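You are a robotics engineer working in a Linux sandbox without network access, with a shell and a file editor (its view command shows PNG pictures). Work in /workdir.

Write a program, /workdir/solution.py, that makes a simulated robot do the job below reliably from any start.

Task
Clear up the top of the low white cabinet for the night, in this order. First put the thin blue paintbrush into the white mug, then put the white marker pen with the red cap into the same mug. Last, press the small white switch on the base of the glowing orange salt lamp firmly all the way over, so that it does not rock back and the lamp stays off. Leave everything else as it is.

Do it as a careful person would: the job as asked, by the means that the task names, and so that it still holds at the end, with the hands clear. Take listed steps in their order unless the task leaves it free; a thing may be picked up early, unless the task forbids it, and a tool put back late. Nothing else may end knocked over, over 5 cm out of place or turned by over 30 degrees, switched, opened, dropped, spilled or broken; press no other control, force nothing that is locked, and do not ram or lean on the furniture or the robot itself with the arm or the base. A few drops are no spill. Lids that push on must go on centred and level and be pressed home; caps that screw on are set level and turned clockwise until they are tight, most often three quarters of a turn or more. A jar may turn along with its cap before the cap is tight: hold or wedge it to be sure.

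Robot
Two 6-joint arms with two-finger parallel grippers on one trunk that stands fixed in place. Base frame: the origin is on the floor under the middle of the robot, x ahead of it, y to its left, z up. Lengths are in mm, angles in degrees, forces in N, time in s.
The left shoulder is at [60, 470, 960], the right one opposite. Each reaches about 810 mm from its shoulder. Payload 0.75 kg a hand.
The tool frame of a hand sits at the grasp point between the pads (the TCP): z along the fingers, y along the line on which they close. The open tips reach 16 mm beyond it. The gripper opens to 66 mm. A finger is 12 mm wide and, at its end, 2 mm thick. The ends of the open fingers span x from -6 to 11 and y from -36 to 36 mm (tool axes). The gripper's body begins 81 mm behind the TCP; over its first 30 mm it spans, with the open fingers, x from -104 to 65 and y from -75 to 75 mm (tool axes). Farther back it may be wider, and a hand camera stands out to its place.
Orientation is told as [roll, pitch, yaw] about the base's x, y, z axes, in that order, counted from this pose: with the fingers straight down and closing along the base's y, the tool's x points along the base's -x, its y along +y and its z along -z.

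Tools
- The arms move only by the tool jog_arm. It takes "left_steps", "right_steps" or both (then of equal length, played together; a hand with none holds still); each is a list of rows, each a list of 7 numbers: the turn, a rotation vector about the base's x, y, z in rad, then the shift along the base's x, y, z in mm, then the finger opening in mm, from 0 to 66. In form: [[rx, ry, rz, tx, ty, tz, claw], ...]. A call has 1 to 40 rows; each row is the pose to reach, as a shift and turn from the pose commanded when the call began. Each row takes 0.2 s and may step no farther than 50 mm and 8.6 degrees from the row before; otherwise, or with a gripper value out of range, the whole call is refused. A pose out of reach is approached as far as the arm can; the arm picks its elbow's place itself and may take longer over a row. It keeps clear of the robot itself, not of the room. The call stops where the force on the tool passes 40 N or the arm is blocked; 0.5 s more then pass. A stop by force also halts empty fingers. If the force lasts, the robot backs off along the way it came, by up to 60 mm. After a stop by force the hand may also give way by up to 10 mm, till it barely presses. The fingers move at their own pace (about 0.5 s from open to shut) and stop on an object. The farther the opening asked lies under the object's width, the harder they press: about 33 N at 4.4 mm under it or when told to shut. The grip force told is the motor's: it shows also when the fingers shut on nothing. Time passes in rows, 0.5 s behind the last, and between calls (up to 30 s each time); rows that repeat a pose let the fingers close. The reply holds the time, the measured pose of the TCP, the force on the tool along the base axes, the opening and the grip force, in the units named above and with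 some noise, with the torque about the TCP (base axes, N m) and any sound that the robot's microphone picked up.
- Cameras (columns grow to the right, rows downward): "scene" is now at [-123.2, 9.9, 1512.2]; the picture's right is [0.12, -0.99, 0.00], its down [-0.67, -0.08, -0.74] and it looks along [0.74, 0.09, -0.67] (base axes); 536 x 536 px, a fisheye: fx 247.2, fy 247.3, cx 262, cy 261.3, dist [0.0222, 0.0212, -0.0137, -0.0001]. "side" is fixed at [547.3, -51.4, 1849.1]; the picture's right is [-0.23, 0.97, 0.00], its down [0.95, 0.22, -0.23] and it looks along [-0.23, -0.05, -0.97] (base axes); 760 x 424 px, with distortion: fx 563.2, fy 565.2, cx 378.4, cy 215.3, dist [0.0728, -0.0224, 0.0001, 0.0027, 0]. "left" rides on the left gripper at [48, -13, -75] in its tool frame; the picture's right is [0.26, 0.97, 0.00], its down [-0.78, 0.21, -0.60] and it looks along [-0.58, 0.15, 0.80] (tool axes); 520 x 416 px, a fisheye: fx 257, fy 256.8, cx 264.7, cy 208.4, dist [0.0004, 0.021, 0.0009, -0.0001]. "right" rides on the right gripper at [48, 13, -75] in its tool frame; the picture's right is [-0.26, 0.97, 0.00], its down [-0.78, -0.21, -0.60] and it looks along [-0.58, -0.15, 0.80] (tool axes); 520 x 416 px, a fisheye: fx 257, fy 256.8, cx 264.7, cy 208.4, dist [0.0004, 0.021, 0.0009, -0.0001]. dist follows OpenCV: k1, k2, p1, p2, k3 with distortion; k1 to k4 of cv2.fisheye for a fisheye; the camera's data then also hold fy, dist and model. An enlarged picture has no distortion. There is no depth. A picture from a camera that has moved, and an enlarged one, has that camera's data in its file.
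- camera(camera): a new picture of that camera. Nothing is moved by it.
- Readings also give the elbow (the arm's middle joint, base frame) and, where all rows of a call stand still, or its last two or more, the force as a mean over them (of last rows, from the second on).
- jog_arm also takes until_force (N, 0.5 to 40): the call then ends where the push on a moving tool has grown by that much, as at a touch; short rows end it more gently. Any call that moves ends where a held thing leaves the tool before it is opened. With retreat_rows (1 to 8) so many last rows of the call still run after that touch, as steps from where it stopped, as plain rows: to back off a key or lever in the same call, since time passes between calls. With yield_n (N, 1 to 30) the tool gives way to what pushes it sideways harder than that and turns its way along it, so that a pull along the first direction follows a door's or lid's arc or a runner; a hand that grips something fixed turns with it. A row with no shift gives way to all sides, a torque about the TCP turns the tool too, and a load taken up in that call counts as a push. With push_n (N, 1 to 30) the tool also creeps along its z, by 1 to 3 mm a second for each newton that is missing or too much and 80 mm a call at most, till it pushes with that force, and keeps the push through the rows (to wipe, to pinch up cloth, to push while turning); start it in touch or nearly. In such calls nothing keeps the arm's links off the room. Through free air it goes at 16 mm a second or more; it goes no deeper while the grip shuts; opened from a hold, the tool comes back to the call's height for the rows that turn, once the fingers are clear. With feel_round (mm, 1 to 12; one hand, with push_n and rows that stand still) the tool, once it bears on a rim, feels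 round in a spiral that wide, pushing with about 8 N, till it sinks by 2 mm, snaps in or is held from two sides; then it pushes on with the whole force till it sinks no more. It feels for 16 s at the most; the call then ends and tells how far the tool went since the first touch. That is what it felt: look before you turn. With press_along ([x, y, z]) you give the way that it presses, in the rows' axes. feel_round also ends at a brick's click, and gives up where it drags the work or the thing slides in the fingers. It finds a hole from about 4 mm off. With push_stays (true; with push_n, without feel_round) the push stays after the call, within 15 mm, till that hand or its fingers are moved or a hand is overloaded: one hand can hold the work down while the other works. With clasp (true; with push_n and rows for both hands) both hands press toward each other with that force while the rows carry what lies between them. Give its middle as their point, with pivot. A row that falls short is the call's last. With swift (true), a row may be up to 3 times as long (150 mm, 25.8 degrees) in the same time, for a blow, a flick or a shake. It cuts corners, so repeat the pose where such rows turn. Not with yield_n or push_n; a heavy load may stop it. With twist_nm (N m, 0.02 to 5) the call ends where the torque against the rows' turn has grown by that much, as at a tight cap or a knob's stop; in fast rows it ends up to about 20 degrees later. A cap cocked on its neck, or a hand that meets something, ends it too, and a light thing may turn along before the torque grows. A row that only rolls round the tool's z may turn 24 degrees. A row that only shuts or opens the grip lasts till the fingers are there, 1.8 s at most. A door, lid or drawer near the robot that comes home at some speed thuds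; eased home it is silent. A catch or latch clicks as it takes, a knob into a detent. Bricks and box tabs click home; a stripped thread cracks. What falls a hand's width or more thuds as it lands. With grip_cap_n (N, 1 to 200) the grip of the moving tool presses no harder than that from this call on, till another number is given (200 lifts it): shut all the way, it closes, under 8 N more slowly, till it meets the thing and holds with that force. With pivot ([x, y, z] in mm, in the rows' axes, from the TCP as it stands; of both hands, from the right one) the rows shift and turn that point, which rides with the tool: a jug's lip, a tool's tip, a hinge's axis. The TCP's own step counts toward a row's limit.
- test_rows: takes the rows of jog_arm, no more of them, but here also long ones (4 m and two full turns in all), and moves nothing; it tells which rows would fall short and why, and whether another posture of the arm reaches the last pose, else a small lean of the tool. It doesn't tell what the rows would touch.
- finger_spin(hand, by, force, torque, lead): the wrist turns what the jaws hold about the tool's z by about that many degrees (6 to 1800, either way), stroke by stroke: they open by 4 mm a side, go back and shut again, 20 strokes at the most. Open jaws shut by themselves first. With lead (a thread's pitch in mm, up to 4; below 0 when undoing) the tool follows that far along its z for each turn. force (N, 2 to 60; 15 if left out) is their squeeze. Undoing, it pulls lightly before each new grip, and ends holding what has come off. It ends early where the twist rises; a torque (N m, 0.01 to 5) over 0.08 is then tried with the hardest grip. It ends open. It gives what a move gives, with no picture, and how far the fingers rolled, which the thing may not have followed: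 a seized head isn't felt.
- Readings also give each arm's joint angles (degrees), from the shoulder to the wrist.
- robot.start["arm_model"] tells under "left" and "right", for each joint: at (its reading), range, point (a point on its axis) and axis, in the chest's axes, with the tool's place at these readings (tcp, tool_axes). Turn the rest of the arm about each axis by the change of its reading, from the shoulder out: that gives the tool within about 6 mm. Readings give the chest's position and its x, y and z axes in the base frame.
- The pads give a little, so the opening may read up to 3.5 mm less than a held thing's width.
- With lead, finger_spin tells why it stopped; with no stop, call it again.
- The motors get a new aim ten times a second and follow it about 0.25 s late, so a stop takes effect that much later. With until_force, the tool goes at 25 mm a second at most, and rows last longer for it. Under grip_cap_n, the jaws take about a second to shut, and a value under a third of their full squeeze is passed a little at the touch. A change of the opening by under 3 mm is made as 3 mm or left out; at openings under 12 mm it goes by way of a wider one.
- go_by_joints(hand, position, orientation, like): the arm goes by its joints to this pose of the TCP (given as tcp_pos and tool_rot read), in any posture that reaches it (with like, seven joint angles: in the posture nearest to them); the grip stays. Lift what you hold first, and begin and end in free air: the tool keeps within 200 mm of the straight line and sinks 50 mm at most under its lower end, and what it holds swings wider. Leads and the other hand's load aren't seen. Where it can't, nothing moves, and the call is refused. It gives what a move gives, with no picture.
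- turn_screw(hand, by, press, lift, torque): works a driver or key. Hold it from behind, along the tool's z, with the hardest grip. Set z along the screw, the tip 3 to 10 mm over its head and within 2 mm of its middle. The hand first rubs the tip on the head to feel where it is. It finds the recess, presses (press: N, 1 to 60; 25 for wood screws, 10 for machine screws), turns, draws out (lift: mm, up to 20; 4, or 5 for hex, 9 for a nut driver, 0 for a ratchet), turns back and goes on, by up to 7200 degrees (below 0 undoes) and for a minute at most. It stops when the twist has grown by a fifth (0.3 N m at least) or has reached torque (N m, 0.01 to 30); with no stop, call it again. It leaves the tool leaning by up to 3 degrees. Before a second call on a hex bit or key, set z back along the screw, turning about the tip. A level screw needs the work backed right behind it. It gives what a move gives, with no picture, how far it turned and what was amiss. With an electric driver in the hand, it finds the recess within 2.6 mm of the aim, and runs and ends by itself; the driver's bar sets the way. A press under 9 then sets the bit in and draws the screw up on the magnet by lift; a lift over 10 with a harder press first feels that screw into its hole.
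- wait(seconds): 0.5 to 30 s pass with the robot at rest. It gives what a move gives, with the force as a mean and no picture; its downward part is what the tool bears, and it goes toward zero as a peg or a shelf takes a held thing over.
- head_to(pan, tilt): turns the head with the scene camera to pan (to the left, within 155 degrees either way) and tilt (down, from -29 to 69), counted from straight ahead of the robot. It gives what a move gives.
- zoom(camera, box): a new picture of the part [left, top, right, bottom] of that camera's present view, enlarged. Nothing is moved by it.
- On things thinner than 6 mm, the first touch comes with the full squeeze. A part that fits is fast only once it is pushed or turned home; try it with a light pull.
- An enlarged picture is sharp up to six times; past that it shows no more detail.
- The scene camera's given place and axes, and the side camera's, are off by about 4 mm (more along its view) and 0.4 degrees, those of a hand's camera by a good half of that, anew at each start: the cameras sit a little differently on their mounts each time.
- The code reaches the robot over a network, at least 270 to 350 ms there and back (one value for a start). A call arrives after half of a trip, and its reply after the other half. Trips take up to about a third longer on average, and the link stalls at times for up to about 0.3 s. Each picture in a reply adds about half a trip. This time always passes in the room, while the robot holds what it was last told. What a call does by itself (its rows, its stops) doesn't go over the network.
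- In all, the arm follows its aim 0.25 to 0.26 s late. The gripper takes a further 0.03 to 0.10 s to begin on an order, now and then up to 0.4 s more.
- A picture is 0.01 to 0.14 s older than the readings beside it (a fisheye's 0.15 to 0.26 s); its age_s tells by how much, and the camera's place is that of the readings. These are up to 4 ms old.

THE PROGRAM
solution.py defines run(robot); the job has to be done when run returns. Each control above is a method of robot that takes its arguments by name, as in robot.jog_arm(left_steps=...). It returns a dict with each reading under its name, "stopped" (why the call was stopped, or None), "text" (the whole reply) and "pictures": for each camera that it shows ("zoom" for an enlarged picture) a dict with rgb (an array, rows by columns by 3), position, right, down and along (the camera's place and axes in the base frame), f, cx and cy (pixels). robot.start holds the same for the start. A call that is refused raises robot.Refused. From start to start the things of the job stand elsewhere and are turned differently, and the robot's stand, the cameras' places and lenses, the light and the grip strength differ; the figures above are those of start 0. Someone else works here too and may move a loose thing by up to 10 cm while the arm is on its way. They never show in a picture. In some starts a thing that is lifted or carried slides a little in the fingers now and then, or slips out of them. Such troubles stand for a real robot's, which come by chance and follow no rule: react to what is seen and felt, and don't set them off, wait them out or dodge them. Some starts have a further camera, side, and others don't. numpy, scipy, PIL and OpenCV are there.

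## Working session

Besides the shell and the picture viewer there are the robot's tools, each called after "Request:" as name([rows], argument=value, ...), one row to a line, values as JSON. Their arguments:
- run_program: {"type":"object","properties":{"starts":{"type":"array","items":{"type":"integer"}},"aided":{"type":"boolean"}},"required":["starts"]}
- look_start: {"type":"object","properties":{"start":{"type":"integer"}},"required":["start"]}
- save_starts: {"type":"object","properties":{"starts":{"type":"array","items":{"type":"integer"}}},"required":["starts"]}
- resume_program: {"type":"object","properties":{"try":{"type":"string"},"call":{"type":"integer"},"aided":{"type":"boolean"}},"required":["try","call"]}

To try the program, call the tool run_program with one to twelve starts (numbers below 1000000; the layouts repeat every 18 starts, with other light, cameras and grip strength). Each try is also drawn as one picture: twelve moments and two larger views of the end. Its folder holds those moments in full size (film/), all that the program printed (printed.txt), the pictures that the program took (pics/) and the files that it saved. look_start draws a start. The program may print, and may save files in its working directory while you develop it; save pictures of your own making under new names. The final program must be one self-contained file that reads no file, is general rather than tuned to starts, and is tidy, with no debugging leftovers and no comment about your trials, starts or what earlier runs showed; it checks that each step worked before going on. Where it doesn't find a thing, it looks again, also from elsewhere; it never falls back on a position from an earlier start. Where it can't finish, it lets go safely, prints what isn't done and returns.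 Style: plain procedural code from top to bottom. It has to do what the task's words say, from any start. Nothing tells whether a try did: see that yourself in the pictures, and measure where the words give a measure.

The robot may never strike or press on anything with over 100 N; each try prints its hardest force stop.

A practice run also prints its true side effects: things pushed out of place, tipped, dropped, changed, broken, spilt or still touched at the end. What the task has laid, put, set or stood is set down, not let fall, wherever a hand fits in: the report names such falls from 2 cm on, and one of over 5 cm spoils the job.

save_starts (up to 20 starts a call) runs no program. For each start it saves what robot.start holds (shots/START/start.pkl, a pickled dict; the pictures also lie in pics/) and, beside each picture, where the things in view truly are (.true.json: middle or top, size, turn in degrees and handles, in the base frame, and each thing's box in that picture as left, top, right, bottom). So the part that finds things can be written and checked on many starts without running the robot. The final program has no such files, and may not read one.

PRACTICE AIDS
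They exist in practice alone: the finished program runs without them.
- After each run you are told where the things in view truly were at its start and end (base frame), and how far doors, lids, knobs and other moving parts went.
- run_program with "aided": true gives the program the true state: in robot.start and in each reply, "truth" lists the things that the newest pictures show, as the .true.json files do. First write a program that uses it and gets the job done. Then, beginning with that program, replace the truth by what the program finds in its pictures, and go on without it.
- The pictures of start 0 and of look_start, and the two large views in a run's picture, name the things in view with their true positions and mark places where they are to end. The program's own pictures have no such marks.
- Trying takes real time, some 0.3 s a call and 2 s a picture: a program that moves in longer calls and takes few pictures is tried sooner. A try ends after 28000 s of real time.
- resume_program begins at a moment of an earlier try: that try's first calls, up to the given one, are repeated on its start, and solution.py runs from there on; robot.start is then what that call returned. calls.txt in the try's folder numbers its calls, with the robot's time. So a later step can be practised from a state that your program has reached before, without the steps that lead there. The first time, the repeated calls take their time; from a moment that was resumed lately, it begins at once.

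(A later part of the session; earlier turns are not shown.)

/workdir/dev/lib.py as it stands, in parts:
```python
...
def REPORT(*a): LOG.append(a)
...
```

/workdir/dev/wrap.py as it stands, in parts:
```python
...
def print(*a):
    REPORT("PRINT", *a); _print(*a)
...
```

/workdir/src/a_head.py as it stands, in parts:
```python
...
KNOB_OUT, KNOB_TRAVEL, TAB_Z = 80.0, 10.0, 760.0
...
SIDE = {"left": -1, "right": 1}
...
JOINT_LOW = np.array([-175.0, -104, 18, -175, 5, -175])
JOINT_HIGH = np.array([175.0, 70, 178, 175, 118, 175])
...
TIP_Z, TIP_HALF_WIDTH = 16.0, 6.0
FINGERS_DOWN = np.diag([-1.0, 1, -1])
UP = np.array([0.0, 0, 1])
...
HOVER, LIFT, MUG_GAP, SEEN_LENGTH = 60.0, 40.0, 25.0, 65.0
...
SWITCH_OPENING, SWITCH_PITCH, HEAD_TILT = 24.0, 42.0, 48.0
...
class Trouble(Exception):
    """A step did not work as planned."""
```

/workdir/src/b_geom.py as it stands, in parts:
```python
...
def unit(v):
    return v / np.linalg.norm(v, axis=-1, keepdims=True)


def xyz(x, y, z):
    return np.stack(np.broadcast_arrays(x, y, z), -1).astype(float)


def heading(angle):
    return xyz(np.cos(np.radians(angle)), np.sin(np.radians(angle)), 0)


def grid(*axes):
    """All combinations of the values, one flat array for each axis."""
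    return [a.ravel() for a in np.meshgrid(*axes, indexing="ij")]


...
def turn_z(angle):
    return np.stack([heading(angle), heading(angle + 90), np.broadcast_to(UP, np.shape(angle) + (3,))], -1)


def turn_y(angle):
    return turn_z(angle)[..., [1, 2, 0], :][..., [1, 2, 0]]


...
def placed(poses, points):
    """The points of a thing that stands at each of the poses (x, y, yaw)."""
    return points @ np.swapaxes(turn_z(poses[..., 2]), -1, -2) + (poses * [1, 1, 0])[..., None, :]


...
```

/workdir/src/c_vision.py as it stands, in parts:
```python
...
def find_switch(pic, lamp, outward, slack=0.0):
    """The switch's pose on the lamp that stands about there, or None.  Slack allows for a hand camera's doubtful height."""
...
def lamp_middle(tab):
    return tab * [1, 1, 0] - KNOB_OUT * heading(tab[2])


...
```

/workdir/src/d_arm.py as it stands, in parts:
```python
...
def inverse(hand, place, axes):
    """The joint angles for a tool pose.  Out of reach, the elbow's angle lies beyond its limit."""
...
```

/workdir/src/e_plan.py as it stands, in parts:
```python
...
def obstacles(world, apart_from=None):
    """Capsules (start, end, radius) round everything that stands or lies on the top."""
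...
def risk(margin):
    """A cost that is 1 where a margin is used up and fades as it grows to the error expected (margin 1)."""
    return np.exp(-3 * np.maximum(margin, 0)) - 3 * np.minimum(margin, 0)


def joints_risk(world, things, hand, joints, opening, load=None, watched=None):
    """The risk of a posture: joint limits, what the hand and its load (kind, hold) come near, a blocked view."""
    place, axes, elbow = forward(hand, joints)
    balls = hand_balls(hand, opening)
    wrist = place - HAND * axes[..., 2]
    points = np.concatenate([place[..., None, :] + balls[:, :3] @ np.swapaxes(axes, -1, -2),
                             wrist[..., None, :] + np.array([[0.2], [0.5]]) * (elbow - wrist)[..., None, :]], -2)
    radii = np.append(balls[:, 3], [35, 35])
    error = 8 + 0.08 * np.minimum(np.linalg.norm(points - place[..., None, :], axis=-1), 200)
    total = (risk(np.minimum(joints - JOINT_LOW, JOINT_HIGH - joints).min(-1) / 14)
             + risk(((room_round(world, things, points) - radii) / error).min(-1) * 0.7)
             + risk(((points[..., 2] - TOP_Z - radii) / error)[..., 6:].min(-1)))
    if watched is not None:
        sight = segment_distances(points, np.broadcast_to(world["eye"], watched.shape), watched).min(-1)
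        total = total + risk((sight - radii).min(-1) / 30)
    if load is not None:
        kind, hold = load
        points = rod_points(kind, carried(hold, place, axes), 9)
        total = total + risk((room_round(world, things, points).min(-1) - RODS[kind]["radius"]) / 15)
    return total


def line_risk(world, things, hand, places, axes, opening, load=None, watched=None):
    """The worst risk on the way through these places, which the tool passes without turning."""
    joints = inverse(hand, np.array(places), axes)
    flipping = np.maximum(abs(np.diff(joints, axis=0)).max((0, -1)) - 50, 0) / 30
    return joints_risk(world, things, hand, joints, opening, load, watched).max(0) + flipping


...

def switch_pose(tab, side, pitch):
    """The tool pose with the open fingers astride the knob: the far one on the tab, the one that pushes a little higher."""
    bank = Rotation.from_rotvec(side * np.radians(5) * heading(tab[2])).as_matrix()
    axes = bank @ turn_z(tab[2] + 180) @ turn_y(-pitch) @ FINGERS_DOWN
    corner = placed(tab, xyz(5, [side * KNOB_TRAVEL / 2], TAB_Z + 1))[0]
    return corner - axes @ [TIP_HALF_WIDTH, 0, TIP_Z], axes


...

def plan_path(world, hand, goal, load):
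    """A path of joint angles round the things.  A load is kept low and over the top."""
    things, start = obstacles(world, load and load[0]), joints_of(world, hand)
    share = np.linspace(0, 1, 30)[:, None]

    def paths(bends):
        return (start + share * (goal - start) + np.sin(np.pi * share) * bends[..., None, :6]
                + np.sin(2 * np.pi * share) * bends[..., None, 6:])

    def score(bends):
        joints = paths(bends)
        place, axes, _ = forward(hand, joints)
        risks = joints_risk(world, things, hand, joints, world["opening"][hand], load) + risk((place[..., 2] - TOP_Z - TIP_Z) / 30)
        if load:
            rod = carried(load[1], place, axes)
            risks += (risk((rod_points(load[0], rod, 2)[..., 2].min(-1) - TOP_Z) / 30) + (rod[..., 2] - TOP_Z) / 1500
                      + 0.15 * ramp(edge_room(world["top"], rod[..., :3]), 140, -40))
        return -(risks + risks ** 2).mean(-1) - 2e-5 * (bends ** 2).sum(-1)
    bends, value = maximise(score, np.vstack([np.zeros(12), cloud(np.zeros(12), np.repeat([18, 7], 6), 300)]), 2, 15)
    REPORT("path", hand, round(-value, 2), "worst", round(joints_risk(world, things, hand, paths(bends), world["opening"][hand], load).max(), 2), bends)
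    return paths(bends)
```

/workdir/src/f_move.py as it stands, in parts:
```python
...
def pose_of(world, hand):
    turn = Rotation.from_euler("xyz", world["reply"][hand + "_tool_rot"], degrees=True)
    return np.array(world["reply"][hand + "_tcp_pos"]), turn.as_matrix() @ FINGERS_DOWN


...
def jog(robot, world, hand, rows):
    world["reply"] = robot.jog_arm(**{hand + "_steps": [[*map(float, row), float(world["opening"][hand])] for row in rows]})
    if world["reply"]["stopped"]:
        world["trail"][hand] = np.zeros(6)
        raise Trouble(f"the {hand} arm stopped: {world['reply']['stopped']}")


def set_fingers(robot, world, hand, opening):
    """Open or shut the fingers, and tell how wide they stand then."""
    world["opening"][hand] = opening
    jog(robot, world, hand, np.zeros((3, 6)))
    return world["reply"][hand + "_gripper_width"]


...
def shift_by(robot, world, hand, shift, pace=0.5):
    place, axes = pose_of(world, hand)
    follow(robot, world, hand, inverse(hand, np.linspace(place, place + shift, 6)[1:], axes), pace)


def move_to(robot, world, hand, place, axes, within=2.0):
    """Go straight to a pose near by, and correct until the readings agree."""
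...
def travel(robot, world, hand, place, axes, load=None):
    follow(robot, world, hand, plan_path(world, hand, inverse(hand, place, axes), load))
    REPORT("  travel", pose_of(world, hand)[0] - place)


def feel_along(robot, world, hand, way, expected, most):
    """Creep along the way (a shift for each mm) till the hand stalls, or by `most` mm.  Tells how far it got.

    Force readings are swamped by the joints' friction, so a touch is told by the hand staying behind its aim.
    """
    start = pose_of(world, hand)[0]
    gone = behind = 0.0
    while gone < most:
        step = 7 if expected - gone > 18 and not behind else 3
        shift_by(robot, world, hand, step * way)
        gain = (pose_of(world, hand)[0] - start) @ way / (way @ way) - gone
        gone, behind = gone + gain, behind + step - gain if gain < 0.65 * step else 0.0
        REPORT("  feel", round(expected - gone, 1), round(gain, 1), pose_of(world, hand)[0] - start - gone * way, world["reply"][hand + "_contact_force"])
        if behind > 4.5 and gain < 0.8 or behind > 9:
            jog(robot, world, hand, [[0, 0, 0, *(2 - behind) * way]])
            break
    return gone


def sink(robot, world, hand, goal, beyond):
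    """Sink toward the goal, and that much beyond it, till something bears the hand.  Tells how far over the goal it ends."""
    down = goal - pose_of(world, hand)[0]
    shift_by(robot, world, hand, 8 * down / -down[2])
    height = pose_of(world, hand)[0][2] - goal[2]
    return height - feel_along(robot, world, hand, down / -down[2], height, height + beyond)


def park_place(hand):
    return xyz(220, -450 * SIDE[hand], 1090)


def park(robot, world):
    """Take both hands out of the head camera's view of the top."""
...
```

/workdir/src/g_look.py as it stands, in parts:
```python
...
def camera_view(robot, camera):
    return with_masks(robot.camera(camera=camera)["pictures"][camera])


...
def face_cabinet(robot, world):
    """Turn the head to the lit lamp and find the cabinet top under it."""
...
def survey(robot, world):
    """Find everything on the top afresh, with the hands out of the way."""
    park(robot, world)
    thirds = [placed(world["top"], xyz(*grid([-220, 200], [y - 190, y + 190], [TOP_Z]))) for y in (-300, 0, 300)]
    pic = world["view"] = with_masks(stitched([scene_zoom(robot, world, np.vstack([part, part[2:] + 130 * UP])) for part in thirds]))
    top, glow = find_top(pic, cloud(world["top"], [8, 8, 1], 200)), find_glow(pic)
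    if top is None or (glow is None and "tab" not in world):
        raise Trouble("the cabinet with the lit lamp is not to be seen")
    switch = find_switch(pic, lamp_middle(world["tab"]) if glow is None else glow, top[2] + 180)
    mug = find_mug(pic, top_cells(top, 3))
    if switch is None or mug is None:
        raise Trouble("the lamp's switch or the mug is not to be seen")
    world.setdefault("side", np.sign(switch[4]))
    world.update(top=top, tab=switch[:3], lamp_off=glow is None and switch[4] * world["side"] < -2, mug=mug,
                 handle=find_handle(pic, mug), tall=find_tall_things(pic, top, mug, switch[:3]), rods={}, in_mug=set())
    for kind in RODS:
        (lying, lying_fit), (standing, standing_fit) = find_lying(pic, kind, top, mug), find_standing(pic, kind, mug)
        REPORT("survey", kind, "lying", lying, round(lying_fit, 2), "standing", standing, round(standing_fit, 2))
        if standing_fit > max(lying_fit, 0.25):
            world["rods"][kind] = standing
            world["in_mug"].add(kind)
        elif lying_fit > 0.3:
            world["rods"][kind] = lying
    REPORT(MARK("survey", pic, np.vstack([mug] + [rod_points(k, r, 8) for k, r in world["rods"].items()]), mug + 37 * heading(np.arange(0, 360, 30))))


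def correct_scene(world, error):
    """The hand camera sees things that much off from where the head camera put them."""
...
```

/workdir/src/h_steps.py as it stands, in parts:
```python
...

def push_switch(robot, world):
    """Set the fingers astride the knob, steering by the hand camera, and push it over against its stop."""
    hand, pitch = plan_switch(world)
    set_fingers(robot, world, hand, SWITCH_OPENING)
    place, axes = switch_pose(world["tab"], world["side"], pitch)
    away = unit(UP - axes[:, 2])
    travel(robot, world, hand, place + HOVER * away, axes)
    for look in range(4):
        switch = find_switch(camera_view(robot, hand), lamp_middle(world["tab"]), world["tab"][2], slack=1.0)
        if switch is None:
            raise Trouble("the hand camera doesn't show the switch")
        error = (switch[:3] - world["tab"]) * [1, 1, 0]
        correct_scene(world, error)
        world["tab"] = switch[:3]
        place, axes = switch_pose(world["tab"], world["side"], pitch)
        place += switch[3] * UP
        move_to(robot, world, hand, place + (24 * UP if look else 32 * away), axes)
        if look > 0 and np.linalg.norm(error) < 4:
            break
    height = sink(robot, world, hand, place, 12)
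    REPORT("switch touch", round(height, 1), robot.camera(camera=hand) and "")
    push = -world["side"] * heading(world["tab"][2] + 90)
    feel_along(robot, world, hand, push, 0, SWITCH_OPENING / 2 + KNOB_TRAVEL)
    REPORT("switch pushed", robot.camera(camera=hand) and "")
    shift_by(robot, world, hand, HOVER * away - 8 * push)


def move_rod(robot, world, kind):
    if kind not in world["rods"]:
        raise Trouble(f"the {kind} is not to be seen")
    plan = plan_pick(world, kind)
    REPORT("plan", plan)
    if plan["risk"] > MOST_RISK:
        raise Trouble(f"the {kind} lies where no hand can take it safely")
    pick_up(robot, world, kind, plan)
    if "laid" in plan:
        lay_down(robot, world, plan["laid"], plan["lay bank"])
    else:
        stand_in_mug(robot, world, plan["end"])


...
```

```bash
cd /workdir && for r in 012_start0 013_start1 013_start3 013_start9; do echo == $r; awk '/switch plan/{f=1} f' runs/$r/log.txt | cut -c1-170 | grep -v -e truth -e survey -e "mug fit" -e path| head -70; done; cat dev/x2.py
```

```text
== 012_start0
[157 p32 229s] switch plan (np.float64(0.032693853168091556), 'left', np.float64(45.0))
[159 p32 240s]   travel [  0.92   4.27 -13.39]
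[160 p33 240s] switch [471.48  18.67 178.23  -5.74  -4.6 ] 0.87
[161 p33 242s]   move [1.03 0.31 0.2 ]
[162 p34 242s] switch [472.65  20.7  177.59  -5.05  -3.73] 0.81
[163 p34 244s]   move [ 0.56 -0.55 -0.25]
[165 p34 246s]   feel 14.8 1.1 [ 0.43 -0.42 -0.02] [-3.8, 5.0, 6.1]
[166 p34 247s]   feel 11.9 2.9 [ 0.49 -0.49 -0.02] [-4.5, 6.4, 5.9]
[167 p34 248s]   feel 9.3 2.6 [ 0.55 -0.25 -0.02] [-2.7, 3.9, 5.7]
[168 p34 249s]   feel 5.1 4.2 [ 0.45 -0.05 -0.01] [-4.0, 6.2, 6.3]
[169 p34 250s]   feel 4.9 0.2 [ 1.16 -0.85 -0.05] [-5.3, 6.1, 6.8]
[170 p34 251s]   feel 4.9 -0.0 [ 1.86 -1.15 -0.07] [-5.1, 5.8, 8.8]
[172 p35 252s] switch touch 4.9 
[173 p35 253s]   feel -1.1 1.1 [-1.75  0.07  0.2 ] [-8.8, 16.6, 7.6]
[174 p35 254s]   feel -4.6 3.6 [-2.91  0.12  0.1 ] [-7.7, 17.4, 7.7]
[175 p35 255s]   feel -6.9 2.2 [-1.41  0.06  0.  ] [-9.4, 18.9, 8.0]
[176 p35 256s]   feel -8.9 2.0 [-2.03  0.09 -2.2 ] [-9.5, 20.1, 8.6]
[177 p35 257s] TEXT jog_arm ['heard: click']
[177 p35 257s]   feel -11.4 2.5 [-2.42  0.1  -2.  ] [-9.0, 18.9, 6.7]
[178 p35 258s]   feel -14.2 2.8 [-2.4  0.1 -2. ] [-9.5, 19.4, 7.1]
[179 p35 259s]   feel -15.6 1.4 [-2.04  0.09 -2.2 ] [-11.3, 24.5, 9.4]
[180 p35 260s]   feel -16.5 0.9 [-1.41  0.06 -2.3 ] [-14.2, 27.2, 12.3]
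[181 p35 262s]   feel -16.9 0.4 [-1.19  0.05 -2.4 ] [-17.2, 30.6, 14.2]
[183 p36 262s] switch pushed 
[185 p36 273s]   travel [ 4.1 -5.3 23. ]
[188 p39 273s] switch [470.79  20.34 179.34   0.     4.97] 0.92
[188 p39 273s] PRINT left: []
== 013_start1
[159 p31 245s] switch plan (np.float64(0.14326093454646302), 'left', np.float64(45.0))
[161 p31 257s]   travel [ -2.1    3.32 -18.49]
[162 p32 257s] switch [576.63  25.76 177.98  -0.52  -3.69] 0.86
[163 p32 259s]   move [ 1.46  0.78 -1.22]
[164 p32 260s]   move [ 1.36  1.28 -0.92]
[165 p32 261s]   move [-0.74 -2.12  1.18]
[166 p32 262s]   move [-0.74 -1.02 -0.72]
[167 p33 262s] switch [579.05  26.56 177.86  -1.82  -3.66] 0.83
[168 p33 264s]   move [-0.62  1.35  0.72]
[170 p33 266s]   feel 13.2 3.8 [ 0.11  0.71 -0.04] [-17.0, 19.3, 6.4]
[171 p33 267s]   feel 10.4 2.8 [ 0.23  0.76 -0.04] [-17.4, 20.1, 6.9]
[172 p33 268s]   feel 8.2 2.2 [ 0.28  0.68 -0.03] [-16.7, 17.4, 5.9]
[173 p33 269s]   feel 5.3 2.9 [ 0.21  0.84 -0.04] [-13.5, 15.7, 5.9]
[174 p33 270s]   feel 4.4 0.9 [ 1.08 -0.12  0.03] [-17.6, 20.1, 9.4]
[175 p33 272s]   feel 4.2 0.2 [ 2.08 -0.81  0.1 ] [-15.8, 18.2, 9.3]
[177 p34 272s] switch touch 4.2 
[178 p34 274s]   feel -1.1 1.1 [-0.06  0.    0.  ] [-15.7, 21.5, 7.2]
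[179 p34 275s]   feel -5.3 4.1 [-1.3   0.05  0.2 ] [-13.6, 19.1, 7.1]
[180 p34 276s]   feel -8.4 3.1 [-1.49  0.06  0.  ] [-16.0, 22.5, 7.5]
[181 p34 277s]   feel -10.3 1.9 [ 0.18 -0.01 -0.2 ] [-17.7, 24.3, 7.3]
[182 p34 278s]   feel -11.9 1.6 [ 0.64 -0.02 -0.7 ] [-16.9, 23.7, 8.3]
[183 p34 279s] TEXT jog_arm ['heard: click']
[183 p34 279s]   feel -13.3 1.4 [ 0.89 -0.03 -0.8 ] [-16.6, 25.6, 7.9]
[184 p34 280s] TEXT jog_arm ['left hand out of reach, approached as far as the arm can: row 1 (row 1: joint 2 at its end (1 is at the shoulder); short by 4.0 mm and 0.0 d
[184 p34 280s]   feel -13.4 0.1 [ 0.9  -0.03 -0.8 ] [-14.7, 23.3, 7.7]
[186 p35 282s] switch pushed 
[188 p35 292s]   travel [ 4.6 -3.  25.9]
[191 p38 292s] switch [579.81  26.44 179.96   0.    -0.22] 0.95
[191 p38 292s] 
[191 p38 292s] switch plan (np.float64(0.20463244163743238), 'left', np.float64(45.0))
[193 p38 304s]   travel [ -3.36   2.1  -19.79]
[194 p39 304s] switch [581.03  26.92 177.24  -2.91   2.09] 0.96
[195 p39 307s]   move [1.81 1.91 0.37]
[196 p39 308s]   move [2.41 0.51 0.37]
[197 p39 309s]   move [-2.09 -0.89 -3.13]
[198 p39 310s]   move [-2.19 -0.69 -3.23]
[199 p40 310s] switch [579.76  26.54 177.77  -1.32   1.09] 0.96
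[200 p40 312s]   move [1.76 1.25 5.02]
[201 p40 313s]   move [1.26 1.45 0.82]
[202 p40 314s]   move [-1.74 -1.35 -0.78]
[203 p40 315s]   move [-0.84 -0.75 -1.58]
[205 p40 317s]   feel 11.8 8.3 [-0.71  0.82  0.  ] [-9.5, 9.6, 6.5]
[206 p40 318s]   feel 11.5 0.3 [0.38 0.61 0.03] [-15.8, 17.9, 8.3]
[207 p40 319s]   feel 11.2 0.3 [ 1.56 -0.1   0.06] [-9.2, 10.5, 7.9]
[209 p41 320s] switch touch 11.2 
[210 p41 322s]   feel -1.1 1.1 [-1.16  0.04 -1.6 ] [-17.0, 22.2, 6.7]
[211 p41 323s]   feel -3.9 2.7 [-1.95  0.08 -4.8 ] [-16.9, 22.4, 5.8]
[212 p41 324s]   feel -7.5 3.6 [-2.41  0.09 -5.4 ] [-17.4, 24.0, 5.0]
[213 p41 325s]   feel -10.4 2.9 [-2.5  0.1 -5.6] [-18.8, 24.6, 6.2]
[214 p41 326s]   feel -12.2 1.8 [-2.03  0.08 -5.8 ] [-16.3, 23.6, 5.2]
[215 p41 327s]   feel -12.8 0.7 [-1.    0.04 -6.  ] [-17.6, 25.0, 6.6]
[216 p41 328s]   feel -15.0 2.1 [-1.72  0.07 -4.7 ] [-19.0, 26.6, 6.4]
[217 p41 329s] TEXT jog_arm ['left hand out of reach, approached as far as the arm can: row 1 (row 1: joint 2 at its end (1 is at the shoulder); short by 4.0 mm and 0.0 d
[217 p41 329s]   feel -15.4 0.4 [-1.2   0.05 -4.5 ] [-18.3, 26.1, 6.4]
[218 p41 330s]   feel -17.5 2.2 [-2.62  0.1  -4.6 ] [-19.1, 26.7, 6.5]
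[219 p41 331s] TEXT jog_arm ['left hand out of reach, approached as far as the arm can: row 1 (row 1: joint 2 at its end (1 is at the shoulder); short by 4.0 mm and 0.0 d
[219 p41 331s]   feel -17.7 0.2 [-2.71  0.11 -4.5 ] [-16.0, 26.4, 5.7]
[220 p41 332s]   feel -18.4 0.7 [-4.29  0.17 -8.5 ] [13.9, -16.3, -1.1]
[222 p42 333s] switch pushed 
[224 p42 344s]   travel [ 2.8 -4.2 23.7]
[227 p45 344s] switch [579.83  26.5  179.93   0.     4.96] 0.94
[227 p45 344s] 
[227 p45 344s] PRINT left: []
== 013_start3
[163 p30 244s] switch plan (np.float64(0.012082476228283784), 'right', np.float64(45.0))
[165 p30 255s]   travel [ -1.44  -5.46 -13.19]
[166 p31 255s] switch [428.21 -20.28 178.9    2.1   -4.18] 0.9
[167 p31 257s]   move [-0.86 -0.59 -1.83]
[168 p31 258s]   move [ 0.34  1.11 -0.43]
[169 p32 258s] switch [427.58 -21.38 179.61  -0.12  -3.05] 0.84
[170 p32 260s]   move [0.07 0.06 0.42]
[172 p32 262s]   feel 11.5 7.3 [-0.08 -0.38  0.  ] [-6.1, -8.9, 5.7]
[173 p32 263s]   feel 8.1 3.4 [-0.07 -0.78  0.  ] [-6.0, -7.8, 6.7]
[174 p32 264s]   feel 5.7 2.4 [ 0.04 -0.37  0.  ] [-5.1, -8.1, 6.6]
[175 p32 264s]   feel 5.6 0.1 [ 0.64 -0.07 -0.  ] [-7.6, -12.3, 9.9]
[176 p32 266s]   feel 5.8 -0.2 [ 1.23  1.13 -0.01] [-10.3, -16.9, 12.7]
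[178 p33 266s] switch touch 5.8 
[179 p33 268s]   feel -1.9 1.9 [-0.59  0.    0.  ] [8.0, 18.7, -4.4]
[180 p33 269s]   feel -5.0 3.1 [-1.57  0.01  0.  ] [7.0, 18.3, -6.5]
[181 p33 270s]   feel -7.4 2.4 [-1.75  0.01  0.2 ] [6.3, 18.2, -6.0]
[182 p33 271s]   feel -10.4 3.0 [-1.93  0.01  0.  ] [8.1, 20.0, -6.2]
[183 p33 272s] TEXT jog_arm ['heard: click']
[183 p33 272s]   feel -14.6 4.2 [-1.9   0.01 -1.8 ] [7.5, 18.8, -6.4]
[184 p33 273s]   feel -17.7 3.1 [-1.68  0.01 -1.8 ] [7.6, 18.9, -7.7]
[185 p33 274s]   feel -18.9 1.2 [-1.97  0.01 -1.9 ] [9.7, 22.9, -10.3]
[186 p33 275s]   feel -19.3 0.4 [-2.57  0.02 -1.5 ] [11.8, 25.1, -12.2]
[187 p33 276s]   feel -21.1 1.8 [-3.46  0.02 -0.8 ] [11.5, 25.9, -11.0]
[188 p33 277s]   feel -23.5 2.4 [-4.04  0.03 -0.1 ] [9.9, 25.5, -11.2]
[189 p34 277s] switch pushed 
[191 p34 286s]   travel [ 2.5  2.8 14.8]
[194 p37 286s] switch [428.23 -25.42 182.32   0.     4.97] 0.92
[194 p37 286s] 
[194 p37 286s] PRINT left: []
== 013_start9
[211 p34 324s] switch plan (np.float64(0.07342252137217055), 'right', np.float64(45.0))
[213 p34 337s]   travel [ -1.29  -2.94 -18.59]
[214 p35 337s] switch [466.75 126.31 221.57 -10.03  -3.37] 0.79
[215 p35 339s]   move [-0.86 -1.88 -1.01]
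[216 p35 340s]   move [1.24 0.12 0.29]
[217 p36 340s] switch [470.4  127.5  222.11 -10.38  -3.82] 0.76
[218 p36 342s]   move [-1.1   0.49 -1.22]
[220 p36 344s]   feel 12.0 3.5 [-0.27 -0.53 -0.  ] [-14.0, -23.2, 7.1]
[221 p36 345s]   feel 10.5 1.5 [ 0.96 -0.29  0.05] [-12.0, -20.0, 5.7]
[222 p36 346s]   feel 7.3 3.2 [1.21 0.07 0.06] [-14.1, -24.7, 7.2]
[223 p36 347s]   feel 7.5 -0.2 [1.92 1.67 0.06] [-1.5, -1.7, 4.5]
[224 p36 348s]   feel 7.2 0.3 [2.3  1.88 0.07] [-5.1, -7.4, 6.6]
[226 p37 349s] switch touch 7.2 
[227 p37 351s]   feel -2.7 2.7 [-0.42 -0.38 -0.1 ] [13.2, 23.4, -2.6]
[228 p37 352s]   feel -6.1 3.4 [-0.77 -0.7   0.  ] [12.5, 23.9, -7.4]
[229 p37 353s]   feel -7.9 1.8 [-1.18 -1.06  0.  ] [13.7, 26.4, -6.0]
[230 p37 354s]   feel -8.2 0.4 [-1.42 -1.29  0.4 ] [14.1, 27.9, -6.7]
[231 p37 355s]   feel -10.1 1.8 [-1.36 -1.23  0.2 ] [12.3, 27.0, -5.9]
[232 p37 356s] TEXT jog_arm ['heard: click']
[232 p37 356s]   feel -12.8 2.7 [-1.67 -1.51 -0.6 ] [14.4, 27.4, -8.1]
[233 p37 357s]   feel -14.7 1.9 [-1.66 -1.5  -0.6 ] [12.8, 25.7, -6.7]
[234 p37 358s]   feel -17.5 2.8 [-1.92 -1.73 -0.5 ] [12.3, 26.3, -6.7]
[235 p37 359s]   feel -18.6 1.1 [-2.09 -1.89 -0.4 ] [8.4, 21.1, -7.4]
[236 p37 360s]   feel -18.8 0.2 [-2.13 -1.93 -0.4 ] [13.9, 28.9, -8.8]
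[238 p38 361s] switch pushed 
[240 p38 372s]   travel [ 3.7  4.1 27.6]
[243 p41 372s] switch [471.01 127.74 226.28   0.     4.85] 0.85
[243 p41 372s] 
[243 p41 372s] PRINT left: []
def run(robot):
    world = {"reply": robot.start, "shift": np.zeros(3), "held": None, "trail": {hand: np.zeros(6) for hand in SIDE},
             "opening": {hand: robot.start[hand + "_gripper_width"] for hand in SIDE}}
    park(robot, world)
    face_cabinet(robot, world)
    survey(robot, world)
    world["rods"] = {}
    push_switch(robot, world)
    park(robot, world)
    pic = with_masks(scene_zoom(robot, world, lamp_middle(world["tab"]) + xyz(*grid([-130, 130], [-150, 150], [740, 940]))))
    REPORT(find_glow(pic), find_switch(pic, lamp_middle(world["tab"])))
```

```bash
cd /workdir && python3 - <<'E'
import re,glob
for d in sorted(glob.glob('runs/01[23]*')):
    seq=[];print(d)
    for l in open(d+'/log.txt'):
        m=re.search(r'feel (\S+) (\S+) \[.*\] \[(.*)\]',l)
        if m:
            f=[float(x) for x in m.group(3).split(',')]
            seq.append('%s/%s/%.0f'%(m.group(1),m.group(2),f[2]))
        elif 'truth' in l or 'TEXT' in l: continue
        elif seq:
            if 'pushed' not in l: print('   ',' '.join(seq),'=>',l.split(']',1)[1].strip()[:40])
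            seq=[]
E
```

```text
runs/012_start0
    13.8/8.5/6 10.9/2.9/6 6.5/4.4/6 3.0/3.5/6 0.9/2.1/5 0.7/0.2/14 0.6/0.1/19 => grip brush height 0.6 width 7.0
    13.7/3.9/5 10.8/2.9/6 7.7/3.1/6 4.9/2.8/6 3.0/1.9/5 2.0/1.0/8 1.8/0.3/15 => path left 0.0 worst 0.02 [-0.19 -1.03 -0
    12.9/2.0/5 9.2/3.7/6 6.3/2.9/6 3.2/3.1/7 3.2/0.0/10 3.2/0.0/15 => grip brush height 3.2 width 7.6
    100.2/5.6/6 92.8/7.4/7 86.0/6.8/6 78.5/7.5/7 71.2/7.3/5 64.1/7.1/6 56.5/7.6/6 49.2/7.3/6 42.6/6.6/5 35.1/7.5/6 28.8/6.3/6 21.6/7.3/6 15.1/6.5/5 11.6/3.4/6 8.5/3.1/6 5.1/3.4/6 2.9/2.2/6 2.4/0.5/10 2.3/0.1/13 => mug fit 0.62
    14.0/7.4/5 11.0/3.0/6 6.3/4.7/6 4.3/2.0/6 0.9/3.5/5 -0.5/1.4/11 -0.6/0.0/15 => grip marker height -0.6 width 19.2
    91.8/7.4/5 84.6/7.1/6 77.2/7.5/6 69.7/7.5/5 62.0/7.7/5 55.6/6.5/5 48.6/7.0/5 42.1/6.5/4 34.0/8.0/5 27.8/6.3/4 21.1/6.7/5 13.8/7.3/5 11.6/2.2/5 8.1/3.5/5 5.4/2.7/5 1.8/3.6/5 -1.4/3.2/5 -4.1/2.7/5 -5.0/0.9/8 -5.0/0.0/10 => mug fit 0.55
    14.8/1.1/6 11.9/2.9/6 9.3/2.6/6 5.1/4.2/6 4.9/0.2/7 4.9/-0.0/9 => switch touch 4.9
runs/012_start1
    13.2/7.5/6 9.6/3.6/5 6.5/3.1/5 3.1/3.4/6 1.2/1.9/5 -0.0/1.2/10 -0.1/0.1/15 => grip brush height -0.1 width 6.0
    14.2/2.4/4 10.9/3.3/4 8.4/2.5/5 6.9/1.5/4 4.3/2.6/5 0.0/4.3/6 0.0/-0.0/8 0.0/-0.0/12 => path left 0.0 worst 0.02 [-0.44 -0.18  0
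    13.2/7.6/5 10.2/2.9/5 10.5/-0.2/4 9.1/1.3/5 4.4/4.7/5 0.5/3.9/6 0.4/0.1/10 0.4/0.0/14 => grip brush height 0.4 width 7.5
    103.0/7.6/6 95.7/7.3/7 90.7/5.0/7 84.1/6.5/6 76.7/7.5/6 68.9/7.8/6 62.4/6.5/6 56.0/6.3/6 49.0/7.0/5 43.0/5.9/6 35.3/7.8/5 28.7/6.5/5 22.0/6.7/5 14.3/7.7/5 10.8/3.6/6 9.5/1.3/6 9.4/0.1/8 => mug fit 0.79
    22.1/5.5/5 14.9/7.2/4 13.0/1.9/4 10.0/3.0/6 6.6/3.4/5 5.1/1.5/7 5.0/0.1/11 5.0/0.0/14 => grip marker height 5.0 width 15.6
    102.8/7.3/6 95.6/7.2/6 88.3/7.3/6 82.5/5.7/5 75.1/7.5/5 66.4/8.7/5 60.3/6.0/4 52.9/7.4/5 45.5/7.4/5 38.1/7.4/6 29.4/8.7/8 24.4/5.0/6 17.8/6.6/6 15.2/2.6/7 12.3/2.9/7 10.6/1.7/6 6.3/4.3/6 4.0/2.3/7 1.2/2.9/7 -3.1/4.3/8 -5.5/2.4/6 -7.7/2.2/8 -7.8/0.0/10 -7.8/0.0/11 => mug fit 0.71
runs/013_start1
    11.5/7.0/6 8.5/3.0/5 5.5/3.0/6 2.2/3.4/6 2.0/0.1/10 1.8/0.2/16 => grip brush height 1.8 width 5.4
    11.6/6.9/5 8.2/3.4/4 4.5/3.7/5 1.9/2.6/5 1.8/0.1/7 1.8/-0.0/11 => path left 0.0 worst 0.02 [-0.51 -0.07  0
    17.4/7.3/5 12.5/4.9/4 9.5/3.0/6 8.4/1.1/5 6.0/2.4/6 2.2/3.8/5 0.7/1.5/7 0.7/0.0/10 0.5/0.1/13 => grip brush height 0.5 width 7.5
    86.8/8.0/5 79.1/7.8/5 69.3/9.8/3 67.1/2.1/5 63.0/4.1/5 55.3/7.7/5 49.8/5.4/5 44.6/5.2/5 39.2/5.4/6 33.3/5.9/6 26.5/6.8/6 19.0/7.5/6 11.7/7.3/5 8.0/3.7/5 5.7/2.3/5 2.3/3.4/5 1.1/1.2/6 1.0/0.1/7 => mug fit 0.83
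    10.4/7.9/5 8.1/2.2/4 5.8/2.3/6 4.7/1.1/7 4.6/0.1/10 => grip marker height 4.6 width 15.6
    99.4/8.2/5 92.5/6.9/6 86.0/6.5/6 78.3/7.8/5 72.1/6.2/6 63.8/8.3/5 58.3/5.5/6 50.9/7.3/6 43.9/7.0/5 34.6/9.3/6 28.2/6.4/5 20.2/8.0/6 15.7/4.5/6 11.4/4.3/6 8.2/3.2/7 4.1/4.1/8 2.4/1.7/8 -0.8/3.2/7 -2.7/1.9/7 -6.9/4.2/7 -9.0/2.1/8 -11.3/2.3/9 -11.4/0.1/11 -11.6/0.2/12 => mug fit 0.57
    13.2/3.8/6 10.4/2.8/7 8.2/2.2/6 5.3/2.9/6 4.4/0.9/9 4.2/0.2/9 => switch touch 4.2
    11.8/8.3/6 11.5/0.3/8 11.2/0.3/8 => switch touch 11.2
runs/013_start2
    17.0/5.6/5 13.3/3.7/4 10.1/3.2/5 6.0/4.1/5 3.8/2.2/6 3.6/0.2/10 3.6/-0.0/13 => grip brush height 3.6 width 7.5
    19.0/4.5/4 15.5/3.5/5 9.8/5.7/5 8.4/1.4/6 6.6/1.8/5 4.7/2.0/5 1.7/2.9/7 1.7/0.1/8 1.6/0.1/12 => path left 0.01 worst 0.05 [-0.16 -2.09 -
    11.8/8.7/7 10.9/0.9/6 7.1/3.8/6 5.5/1.6/8 5.7/-0.2/6 => grip brush height 5.7 width 7.5
    95.0/7.5/3 88.4/6.6/4 82.0/6.4/3 72.8/9.1/3 67.7/5.2/5 61.0/6.6/6 56.9/4.1/7 51.9/5.0/7 46.3/5.6/8 39.2/7.1/7 32.9/6.3/6 24.5/8.4/6 18.7/5.8/7 11.5/7.2/7 8.1/3.4/6 4.8/3.3/6 2.1/2.7/7 -0.8/2.9/7 -4.3/3.5/7 -8.1/3.8/5 -10.0/1.9/6 -10.5/0.5/8 -11.1/0.5/9 => mug fit 0.77
    15.5/7.2/5 9.9/5.6/4 6.3/3.6/6 3.8/2.5/5 2.2/1.6/10 2.2/-0.0/12 2.1/0.1/16 => grip marker height 2.1 width 15.6
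    96.5/8.1/6 89.1/7.4/5 81.8/7.3/5 76.0/5.8/6 68.6/7.4/6 61.2/7.5/6 54.2/7.0/6 45.8/8.4/6 38.7/7.1/6 31.2/7.5/5 25.1/6.1/5 18.9/6.2/6 12.2/6.7/5 8.0/4.2/6 4.8/3.3/5 1.4/3.3/5 -2.2/3.6/5 -3.3/1.1/5 -6.9/3.6/6 -7.3/0.4/8 -7.5/0.3/9 => mug fit 0.68
    12.1/3.9/7 9.8/2.3/6 7.3/2.6/8 6.8/0.4/8 6.8/0.0/11 => switch touch 6.8
    14.0/1.9/5 13.5/0.5/5 11.2/2.3/5 7.8/3.4/10 7.7/0.1/11 7.7/0.1/12 => switch touch 7.7
    14.8/0.2/4 14.1/0.7/6 => switch touch 14.1
    14.3/3.4/6 13.9/0.3/4 9.3/4.6/6 7.0/2.3/8 7.1/-0.1/9 6.8/0.2/9 => switch touch 6.8
    10.1/9.7/4 6.8/3.3/5 4.9/1.8/4 5.0/-0.0/8 5.1/-0.1/10 => switch touch 5.1
runs/013_start3
    13.9/4.1/5 11.6/2.3/5 8.4/3.2/6 5.5/2.9/6 3.0/2.5/6 0.3/2.7/6 0.2/0.1/13 -0.1/0.3/22 => grip brush height -0.1 width 7.1
    13.7/3.1/4 10.9/2.8/4 7.1/3.8/5 5.5/1.6/5 1.0/4.5/5 0.0/0.9/8 0.0/0.0/12 => path left 0.0 worst 0.02 [-0.67 -0.09  0
    13.9/2.7/4 11.6/2.3/5 9.7/1.9/5 5.9/3.8/5 4.1/1.8/5 0.8/3.3/3 -1.4/2.2/5 -1.6/0.2/8 -1.6/0.0/12 => grip brush height -1.6 width 7.7
    98.6/6.9/7 92.1/6.5/6 84.9/7.2/6 77.5/7.4/6 70.2/7.3/6 63.0/7.2/6 56.5/6.5/6 49.4/7.1/6 42.1/7.3/6 35.5/6.6/6 28.2/7.3/7 20.9/7.3/6 14.0/6.9/6 10.5/3.5/6 8.1/2.4/6 4.6/3.5/6 1.9/2.7/5 0.5/1.5/8 0.3/0.1/12 -0.1/0.5/16 => mug fit 0.81
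    13.1/7.4/5 9.0/4.0/4 5.9/3.1/5 3.1/2.8/5 0.2/2.9/9 0.1/0.1/13 0.1/-0.0/16 => grip marker height 0.1 width 19.0
    93.2/7.5/7 87.2/6.0/7 79.9/7.3/6 73.2/6.7/7 66.3/6.9/8 59.4/6.9/6 52.2/7.2/6 44.9/7.3/6 37.7/7.2/6 30.4/7.3/5 23.4/7.0/7 17.0/6.4/7 13.7/3.3/7 10.3/3.4/8 7.8/2.5/7 3.8/4.0/7 1.6/2.2/8 -1.7/3.3/8 -4.5/2.8/8 -7.6/3.1/9 -8.9/1.3/14 -9.4/0.5/20 -9.7/0.3/27 => mug fit 0.72
    11.5/7.3/6 8.1/3.4/7 5.7/2.4/7 5.6/0.1/10 5.8/-0.2/13 => switch touch 5.8
runs/013_start9
    12.7/7.5/6 9.0/3.7/7 6.2/2.8/7 3.7/2.5/6 0.1/3.7/6 -0.3/0.4/14 -0.4/0.1/21 => grip brush height -0.4 width 7.6
    11.7/7.3/6 5.8/5.9/4 2.7/3.1/5 0.2/2.5/6 -0.9/1.1/10 -1.0/0.1/14 => path left 0.0 worst 0.02 [ 3.58 -2.26 -0
    18.2/5.4/4 9.0/9.2/4 6.5/2.5/5 3.5/3.0/6 2.4/1.1/7 2.4/0.0/10 => grip brush height 2.4 width 8.1
    101.5/6.6/2 91.2/10.3/0 84.9/6.3/1 75.1/9.8/0 72.7/2.4/1 71.6/1.1/2 67.3/4.3/6 61.3/6.0/6 54.3/7.0/5 45.6/8.8/4 39.7/5.8/5 32.4/7.3/5 25.7/6.7/4 18.5/7.2/4 12.3/6.3/5 8.7/3.6/4 5.9/2.8/5 3.0/2.9/4 -1.5/4.5/4 -2.1/0.6/4 -2.1/-0.0/6 => mug fit 0.64
    13.7/3.7/6 11.7/2.1/5 8.8/2.8/6 5.3/3.5/6 3.5/1.8/6 -0.3/3.8/7 -0.4/0.1/10 -0.1/-0.3/11 => grip marker height -0.1 width 15.6
    94.9/7.0/4 90.7/4.2/4 90.4/0.3/5 => mug fit 0.86
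    12.2/6.3/6 9.9/2.3/6 6.8/3.1/5 3.4/3.4/6 0.6/2.8/6 -0.5/1.1/8 -0.3/-0.1/10 => path right 0.0 worst 0.02 [-0.79 -0.92  
    13.6/4.1/5 11.6/2.0/5 8.0/3.5/4 5.3/2.7/5 2.6/2.7/5 -0.1/2.7/7 -0.2/0.1/11 -0.3/0.1/12 => grip marker height -0.3 width 15.6
    91.0/6.8/4 83.8/7.2/6 76.2/7.6/4 69.1/7.1/5 63.0/6.1/5 55.6/7.4/4 48.5/7.1/4 46.3/2.2/5 43.3/3.0/6 31.8/11.5/5 24.3/7.5/4 17.9/6.4/5 14.1/3.8/4 11.8/2.3/4 8.4/3.4/4 4.8/3.6/4 0.3/4.5/5 -1.2/1.5/5 -2.9/1.7/4 -3.7/0.8/5 -3.7/-0.0/7 => mug fit 0.5
    12.0/3.5/7 10.5/1.5/6 7.3/3.2/7 7.5/-0.2/4 7.2/0.3/7 => switch touch 7.2
```

```bash
cd /workdir && python3 - <<'E'
import re
def sub(f,a,b):
    s=open(f).read(); assert s.count(a)==1,(f,a,s.count(a)); open(f,'w').write(s.replace(a,b))
s=open('src/e_plan.py').read()
i=s.index('def switch_pose'); j=s.index('def plan_path')
s=s[:i]+'''def switch_pose(world, pitch, swing):
    """The tool pose with the open fingers astride the knob: the far one on the tab, the one that pushes a little higher."""
    tab = world["tab"]
    bank = Rotation.from_rotvec(world["side"] * np.radians(5) * heading(tab[2])).as_matrix()
    axes = bank @ turn_z(tab[2] + 180 + swing) @ turn_y(-pitch) @ FINGERS_DOWN
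    corner = placed(tab, xyz(5, [world["knob"]], TAB_Z + 1))[0]
    return corner - axes @ [TIP_HALF_WIDTH, 0, TIP_Z], axes


def switch_way(world):
    return -world["side"] * heading(world["tab"][2] + 90)


def plan_switch(world):
    """The hand, and the pitch and swing of its fingers, that are best for the switch."""
    things = obstacles(world, "switch")
    pitch, swing = grid(np.arange(36.0, 55, 3), np.arange(-21.0, 22, 3))
    place, axes = switch_pose(world, pitch, swing)
    choices = []
    for hand in SIDE:
        risks = (line_risk(world, things, hand, [place + HOVER * unit(UP - axes[..., 2]), place - 25 * axes[..., 2]], axes, SWITCH_OPENING)
                 + limit_risk(inverse(hand, np.array([place, place + SWITCH_OPENING * switch_way(world)]), axes)).max(0)
                 + ((pitch - 45) / 25) ** 2 + (swing / 25) ** 2)
        choices.append((risks.min(), hand, pitch[risks.argmin()], swing[risks.argmin()]))
    REPORT("switch plan", [(round(c[0], 2), c[1], int(c[2]), int(c[3])) for c in choices])
    return min(choices)[1:]


'''+s[j:]
open('src/e_plan.py','w').write(s)
sub('src/e_plan.py','''def joints_risk(world''','''def limit_risk(joints):
    return risk(np.minimum(joints - JOINT_LOW, JOINT_HIGH - joints).min(-1) / 14)


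def joints_risk(world''')
sub('src/e_plan.py','''    total = (risk(np.minimum(joints - JOINT_LOW, JOINT_HIGH - joints).min(-1) / 14)
             + risk(((room''','''    total = (limit_risk(joints) + risk(((room''')
sub('src/g_look.py','tab=switch[:3], lamp_off','tab=switch[:3], knob=switch[4], lamp_off')
s=open('src/h_steps.py').read()
i=s.index('def push_switch'); j=s.index('def move_rod')
s=s[:i]+'''def push_switch(robot, world):
    """Set the fingers astride the knob, steering by the hand camera, and push it over against its stop."""
    hand, *slant = plan_switch(world)
    set_fingers(robot, world, hand, SWITCH_OPENING)
    place, axes = switch_pose(world, *slant)
    away = unit(UP - axes[:, 2])
    travel(robot, world, hand, place + HOVER * away, axes)
    for look in range(4):
        switch = find_switch(camera_view(robot, hand), lamp_middle(world["tab"]), world["tab"][2], slack=1.0)
        if switch is None:
            raise Trouble("the hand camera doesn't show the switch")
        error = (switch[:3] - world["tab"]) * [1, 1, 0]
        correct_scene(world, error)
        world["tab"], world["knob"] = switch[:3], switch[4]
        place, axes = switch_pose(world, *slant)
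        place += switch[3] * UP
        move_to(robot, world, hand, place + (24 * UP if look else 32 * away), axes)
        if look > 0 and np.linalg.norm(error) < 4:
            break
    height = sink(robot, world, hand, place, 12)
    REPORT("switch touch", round(height, 1), robot.camera(camera=hand) and "")
    REPORT(PROBE(robot, world, hand))
    feel_along(robot, world, hand, switch_way(world), 16, 23)
    REPORT("switch pushed", robot.camera(camera=hand) and "")
    shift_by(robot, world, hand, HOVER * away - 8 * switch_way(world))


'''+s[j:]
open('src/h_steps.py','w').write(s)
s=open('src/f_move.py').read()
i=s.index('def feel_along'); j=s.index('def park_place')
s=s[:i]+'''def feel_along(robot, world, hand, way, expected, most):
    """Creep along the way (a shift for each mm) till the hand stalls, or by `most` mm.  Tells how far it got.

    The joints' friction shows as force and makes the hand stick now and then, so a touch needs both: the hand stays
    behind its aim, and the force is high.
    """
    start = pose_of(world, hand)[0]
    gone = behind = 0.0
    shift_by(robot, world, hand, 8 * way)
    while gone < most:
        gone = (pose_of(world, hand)[0] - start) @ way / (way @ way)
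        step = 7 if expected - gone > 18 and not behind else 3
        shift_by(robot, world, hand, step * way)
        gain = (pose_of(world, hand)[0] - start) @ way / (way @ way) - gone
        gone, behind = gone + gain, behind + step - gain if gain < 0.65 * step else 0.0
        push = -unit(way) @ world["reply"][hand + "_contact_force"]
        REPORT("  feel", round(expected - gone, 1), round(gain, 1), pose_of(world, hand)[0] - start - gone * way, world["reply"][hand + "_contact_force"])
        if behind > 4.5 and gain < 0.8 and push > 9 or behind > 11:
            jog(robot, world, hand, [[0, 0, 0, *(2 - behind) * way]])
            break
    return gone


def sink(robot, world, hand, goal, beyond):
    """Sink toward the goal, and that much beyond it, till something bears the hand.  Tells how far over the goal it ends."""
    down = goal - pose_of(world, hand)[0]
    return -down[2] - feel_along(robot, world, hand, down / -down[2], -down[2], beyond - down[2])


'''+s[j:]
open('src/f_move.py','w').write(s)
E
cat >> dev/wrap.py <<'E'
if "PROBE" not in globals():
    def PROBE(*a): return ""
E
cat > dev/x2.py <<'E'
def PROBE(robot, world, hand):
    p0 = pose_of(world, hand)[0]; out = heading(world["tab"][2])
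    shift_by(robot, world, hand, 1.5*UP)
    g = feel_along(robot, world, hand, -out, 8, 25)
    print("forward room", round(g,1), (pose_of(world, hand)[0]-p0).round(1))
    robot.camera(camera=hand)
    axes = pose_of(world, hand)[1]
    move_to(robot, world, hand, p0+20*UP, axes)
    print("retouch", round(sink(robot, world, hand, p0, 12),1))
    return ""
def run(robot):
    world = {"reply": robot.start, "shift": np.zeros(3), "held": None, "trail": {hand: np.zeros(6) for hand in SIDE},
             "opening": {hand: robot.start[hand + "_gripper_width"] for hand in SIDE}}
    park(robot, world)
    face_cabinet(robot, world)
    survey(robot, world)
    push_switch(robot, world)
E
python3 dev/build.py dev/x2.py; cat dev/lib.py | head -40; cat dev/t3.py
```

```text
1178 lines
import sys,pickle,time,json,glob,os; sys.path.insert(0,'/workdir/dev')
from mont import mont
LOG=[]
def REPORT(*a): LOG.append(a)
def MARK(*a): return ""
for f in sorted(glob.glob('/workdir/src/[a-x]_*.py')): exec(compile(open(f).read(),f,'exec'))
np.set_printoptions(precision=1,suppress=True,linewidth=200)
def truth(T):
    o={}
    for k,n in (('brush','art brush'),('marker','marker pen')):
        o[k]=np.append(T[n]['centre'],heading(T[n]['yaw']))
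    m=T['mug']; o['mug']=(np.array(m['centre'])-19*heading(m['yaw']))*[1,1,0]+835*UP; o['myaw']=m['yaw']
    sw=T['lamp switch']; ax=unit(np.array(sw['axis'])); yaw=np.degrees(np.arctan2(ax[1],ax[0]))-90
    t=np.array(sw['centre'])-5*ax; o['tab']=np.array([t[0],t[1],yaw+180])
    c=t+66*heading(yaw)-20*ax; o['top']=np.array([c[0],c[1],yaw])
    return o
def draw(pic,pts,col=(0,255,0),im=None):
    if im is None: im=np.ascontiguousarray(pic['rgb'][...,::-1])
    for u,v in project(pic,np.asarray(pts,float).reshape(-1,3)):
        if abs(u)<5000 and abs(v)<5000: cv2.circle(im,(int(round(u*4)),int(round(v*4))),6,col,-1,shift=2)
    return im
def rodpts(kind,r): return r[:3]+np.linspace(-.5,.5,6)[:,None]*RODS[kind]['length']*r[3:]
_risk=risk; _maximise=maximise; TERMS=[]
def explain(on=True):
    """after each maximise, re-evaluate the best with the risk terms recorded"""
    global maximise
    def m(score,g,j,rounds=20):
        global risk
        p,v=_maximise(score,g,j,rounds); out=[]
        def r(margin):
            x=_risk(margin); f=sys._getframe(1); names=[]
            line=f.f_lineno
            while f.f_code.co_name!='score': names.append(f.f_code.co_name[:-5]); f=f.f_back
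            if np.max(x)>0.08: out.append('%s:%d=%.2f'%(names[-1],line,np.max(x)))
            return x
        risk=r; score(p[None]); risk=_risk
        TERMS.append((-v,p,out)); return p,v
    maximise=m if on else _maximise
# build worlds offline from the survey pictures
exec(open('/workdir/dev/lib.py').read())
ims=[];W=[]
for s in range(18):
    T,pics=pickle.load(open(f'data/survey{s}.pkl','rb')); tr=truth(T)
    raw=with_masks(pics[0]); lamp=find_glow(raw)
    g=cloud(lamp*[1,1,0],[80,150,0],4000); g[:,2]=RNG.uniform(-90,90,len(g)); top0=find_top(raw,g)
    pic=with_masks(stitched(pics[1:4])); top=find_top(pic,cloud(top0,[8,8,1],200))
    tab,side=find_switch(pic,find_glow(pic)); mug=find_mug(pic,top_cells(top,3))
    w=dict(top=top,tab=tab,side=side,mug=mug,handle=find_handle(pic,mug),tall=find_tall_things(pic,top,mug,tab),view=pic,eye=pic['position'],rods={k:find_lying(pic,k,top)[0] for k in RODS})
    W.append(w); print(s,len(w['tall']),len(w['handle']),(tab-tr['tab'])[:2])
    im=draw(pic,w['handle']-38*UP,(255,0,255))
    for t in w['tall']: draw(pic,t+25*heading(np.arange(0,360,30)),(0,0,255),im)
    ims.append(im)
pickle.dump(W,open('data/worlds.pkl','wb'))
mont([ims[i] for i in (0,1,2,5,8,9,13,15,14)],'v/a.png',3,300)
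```

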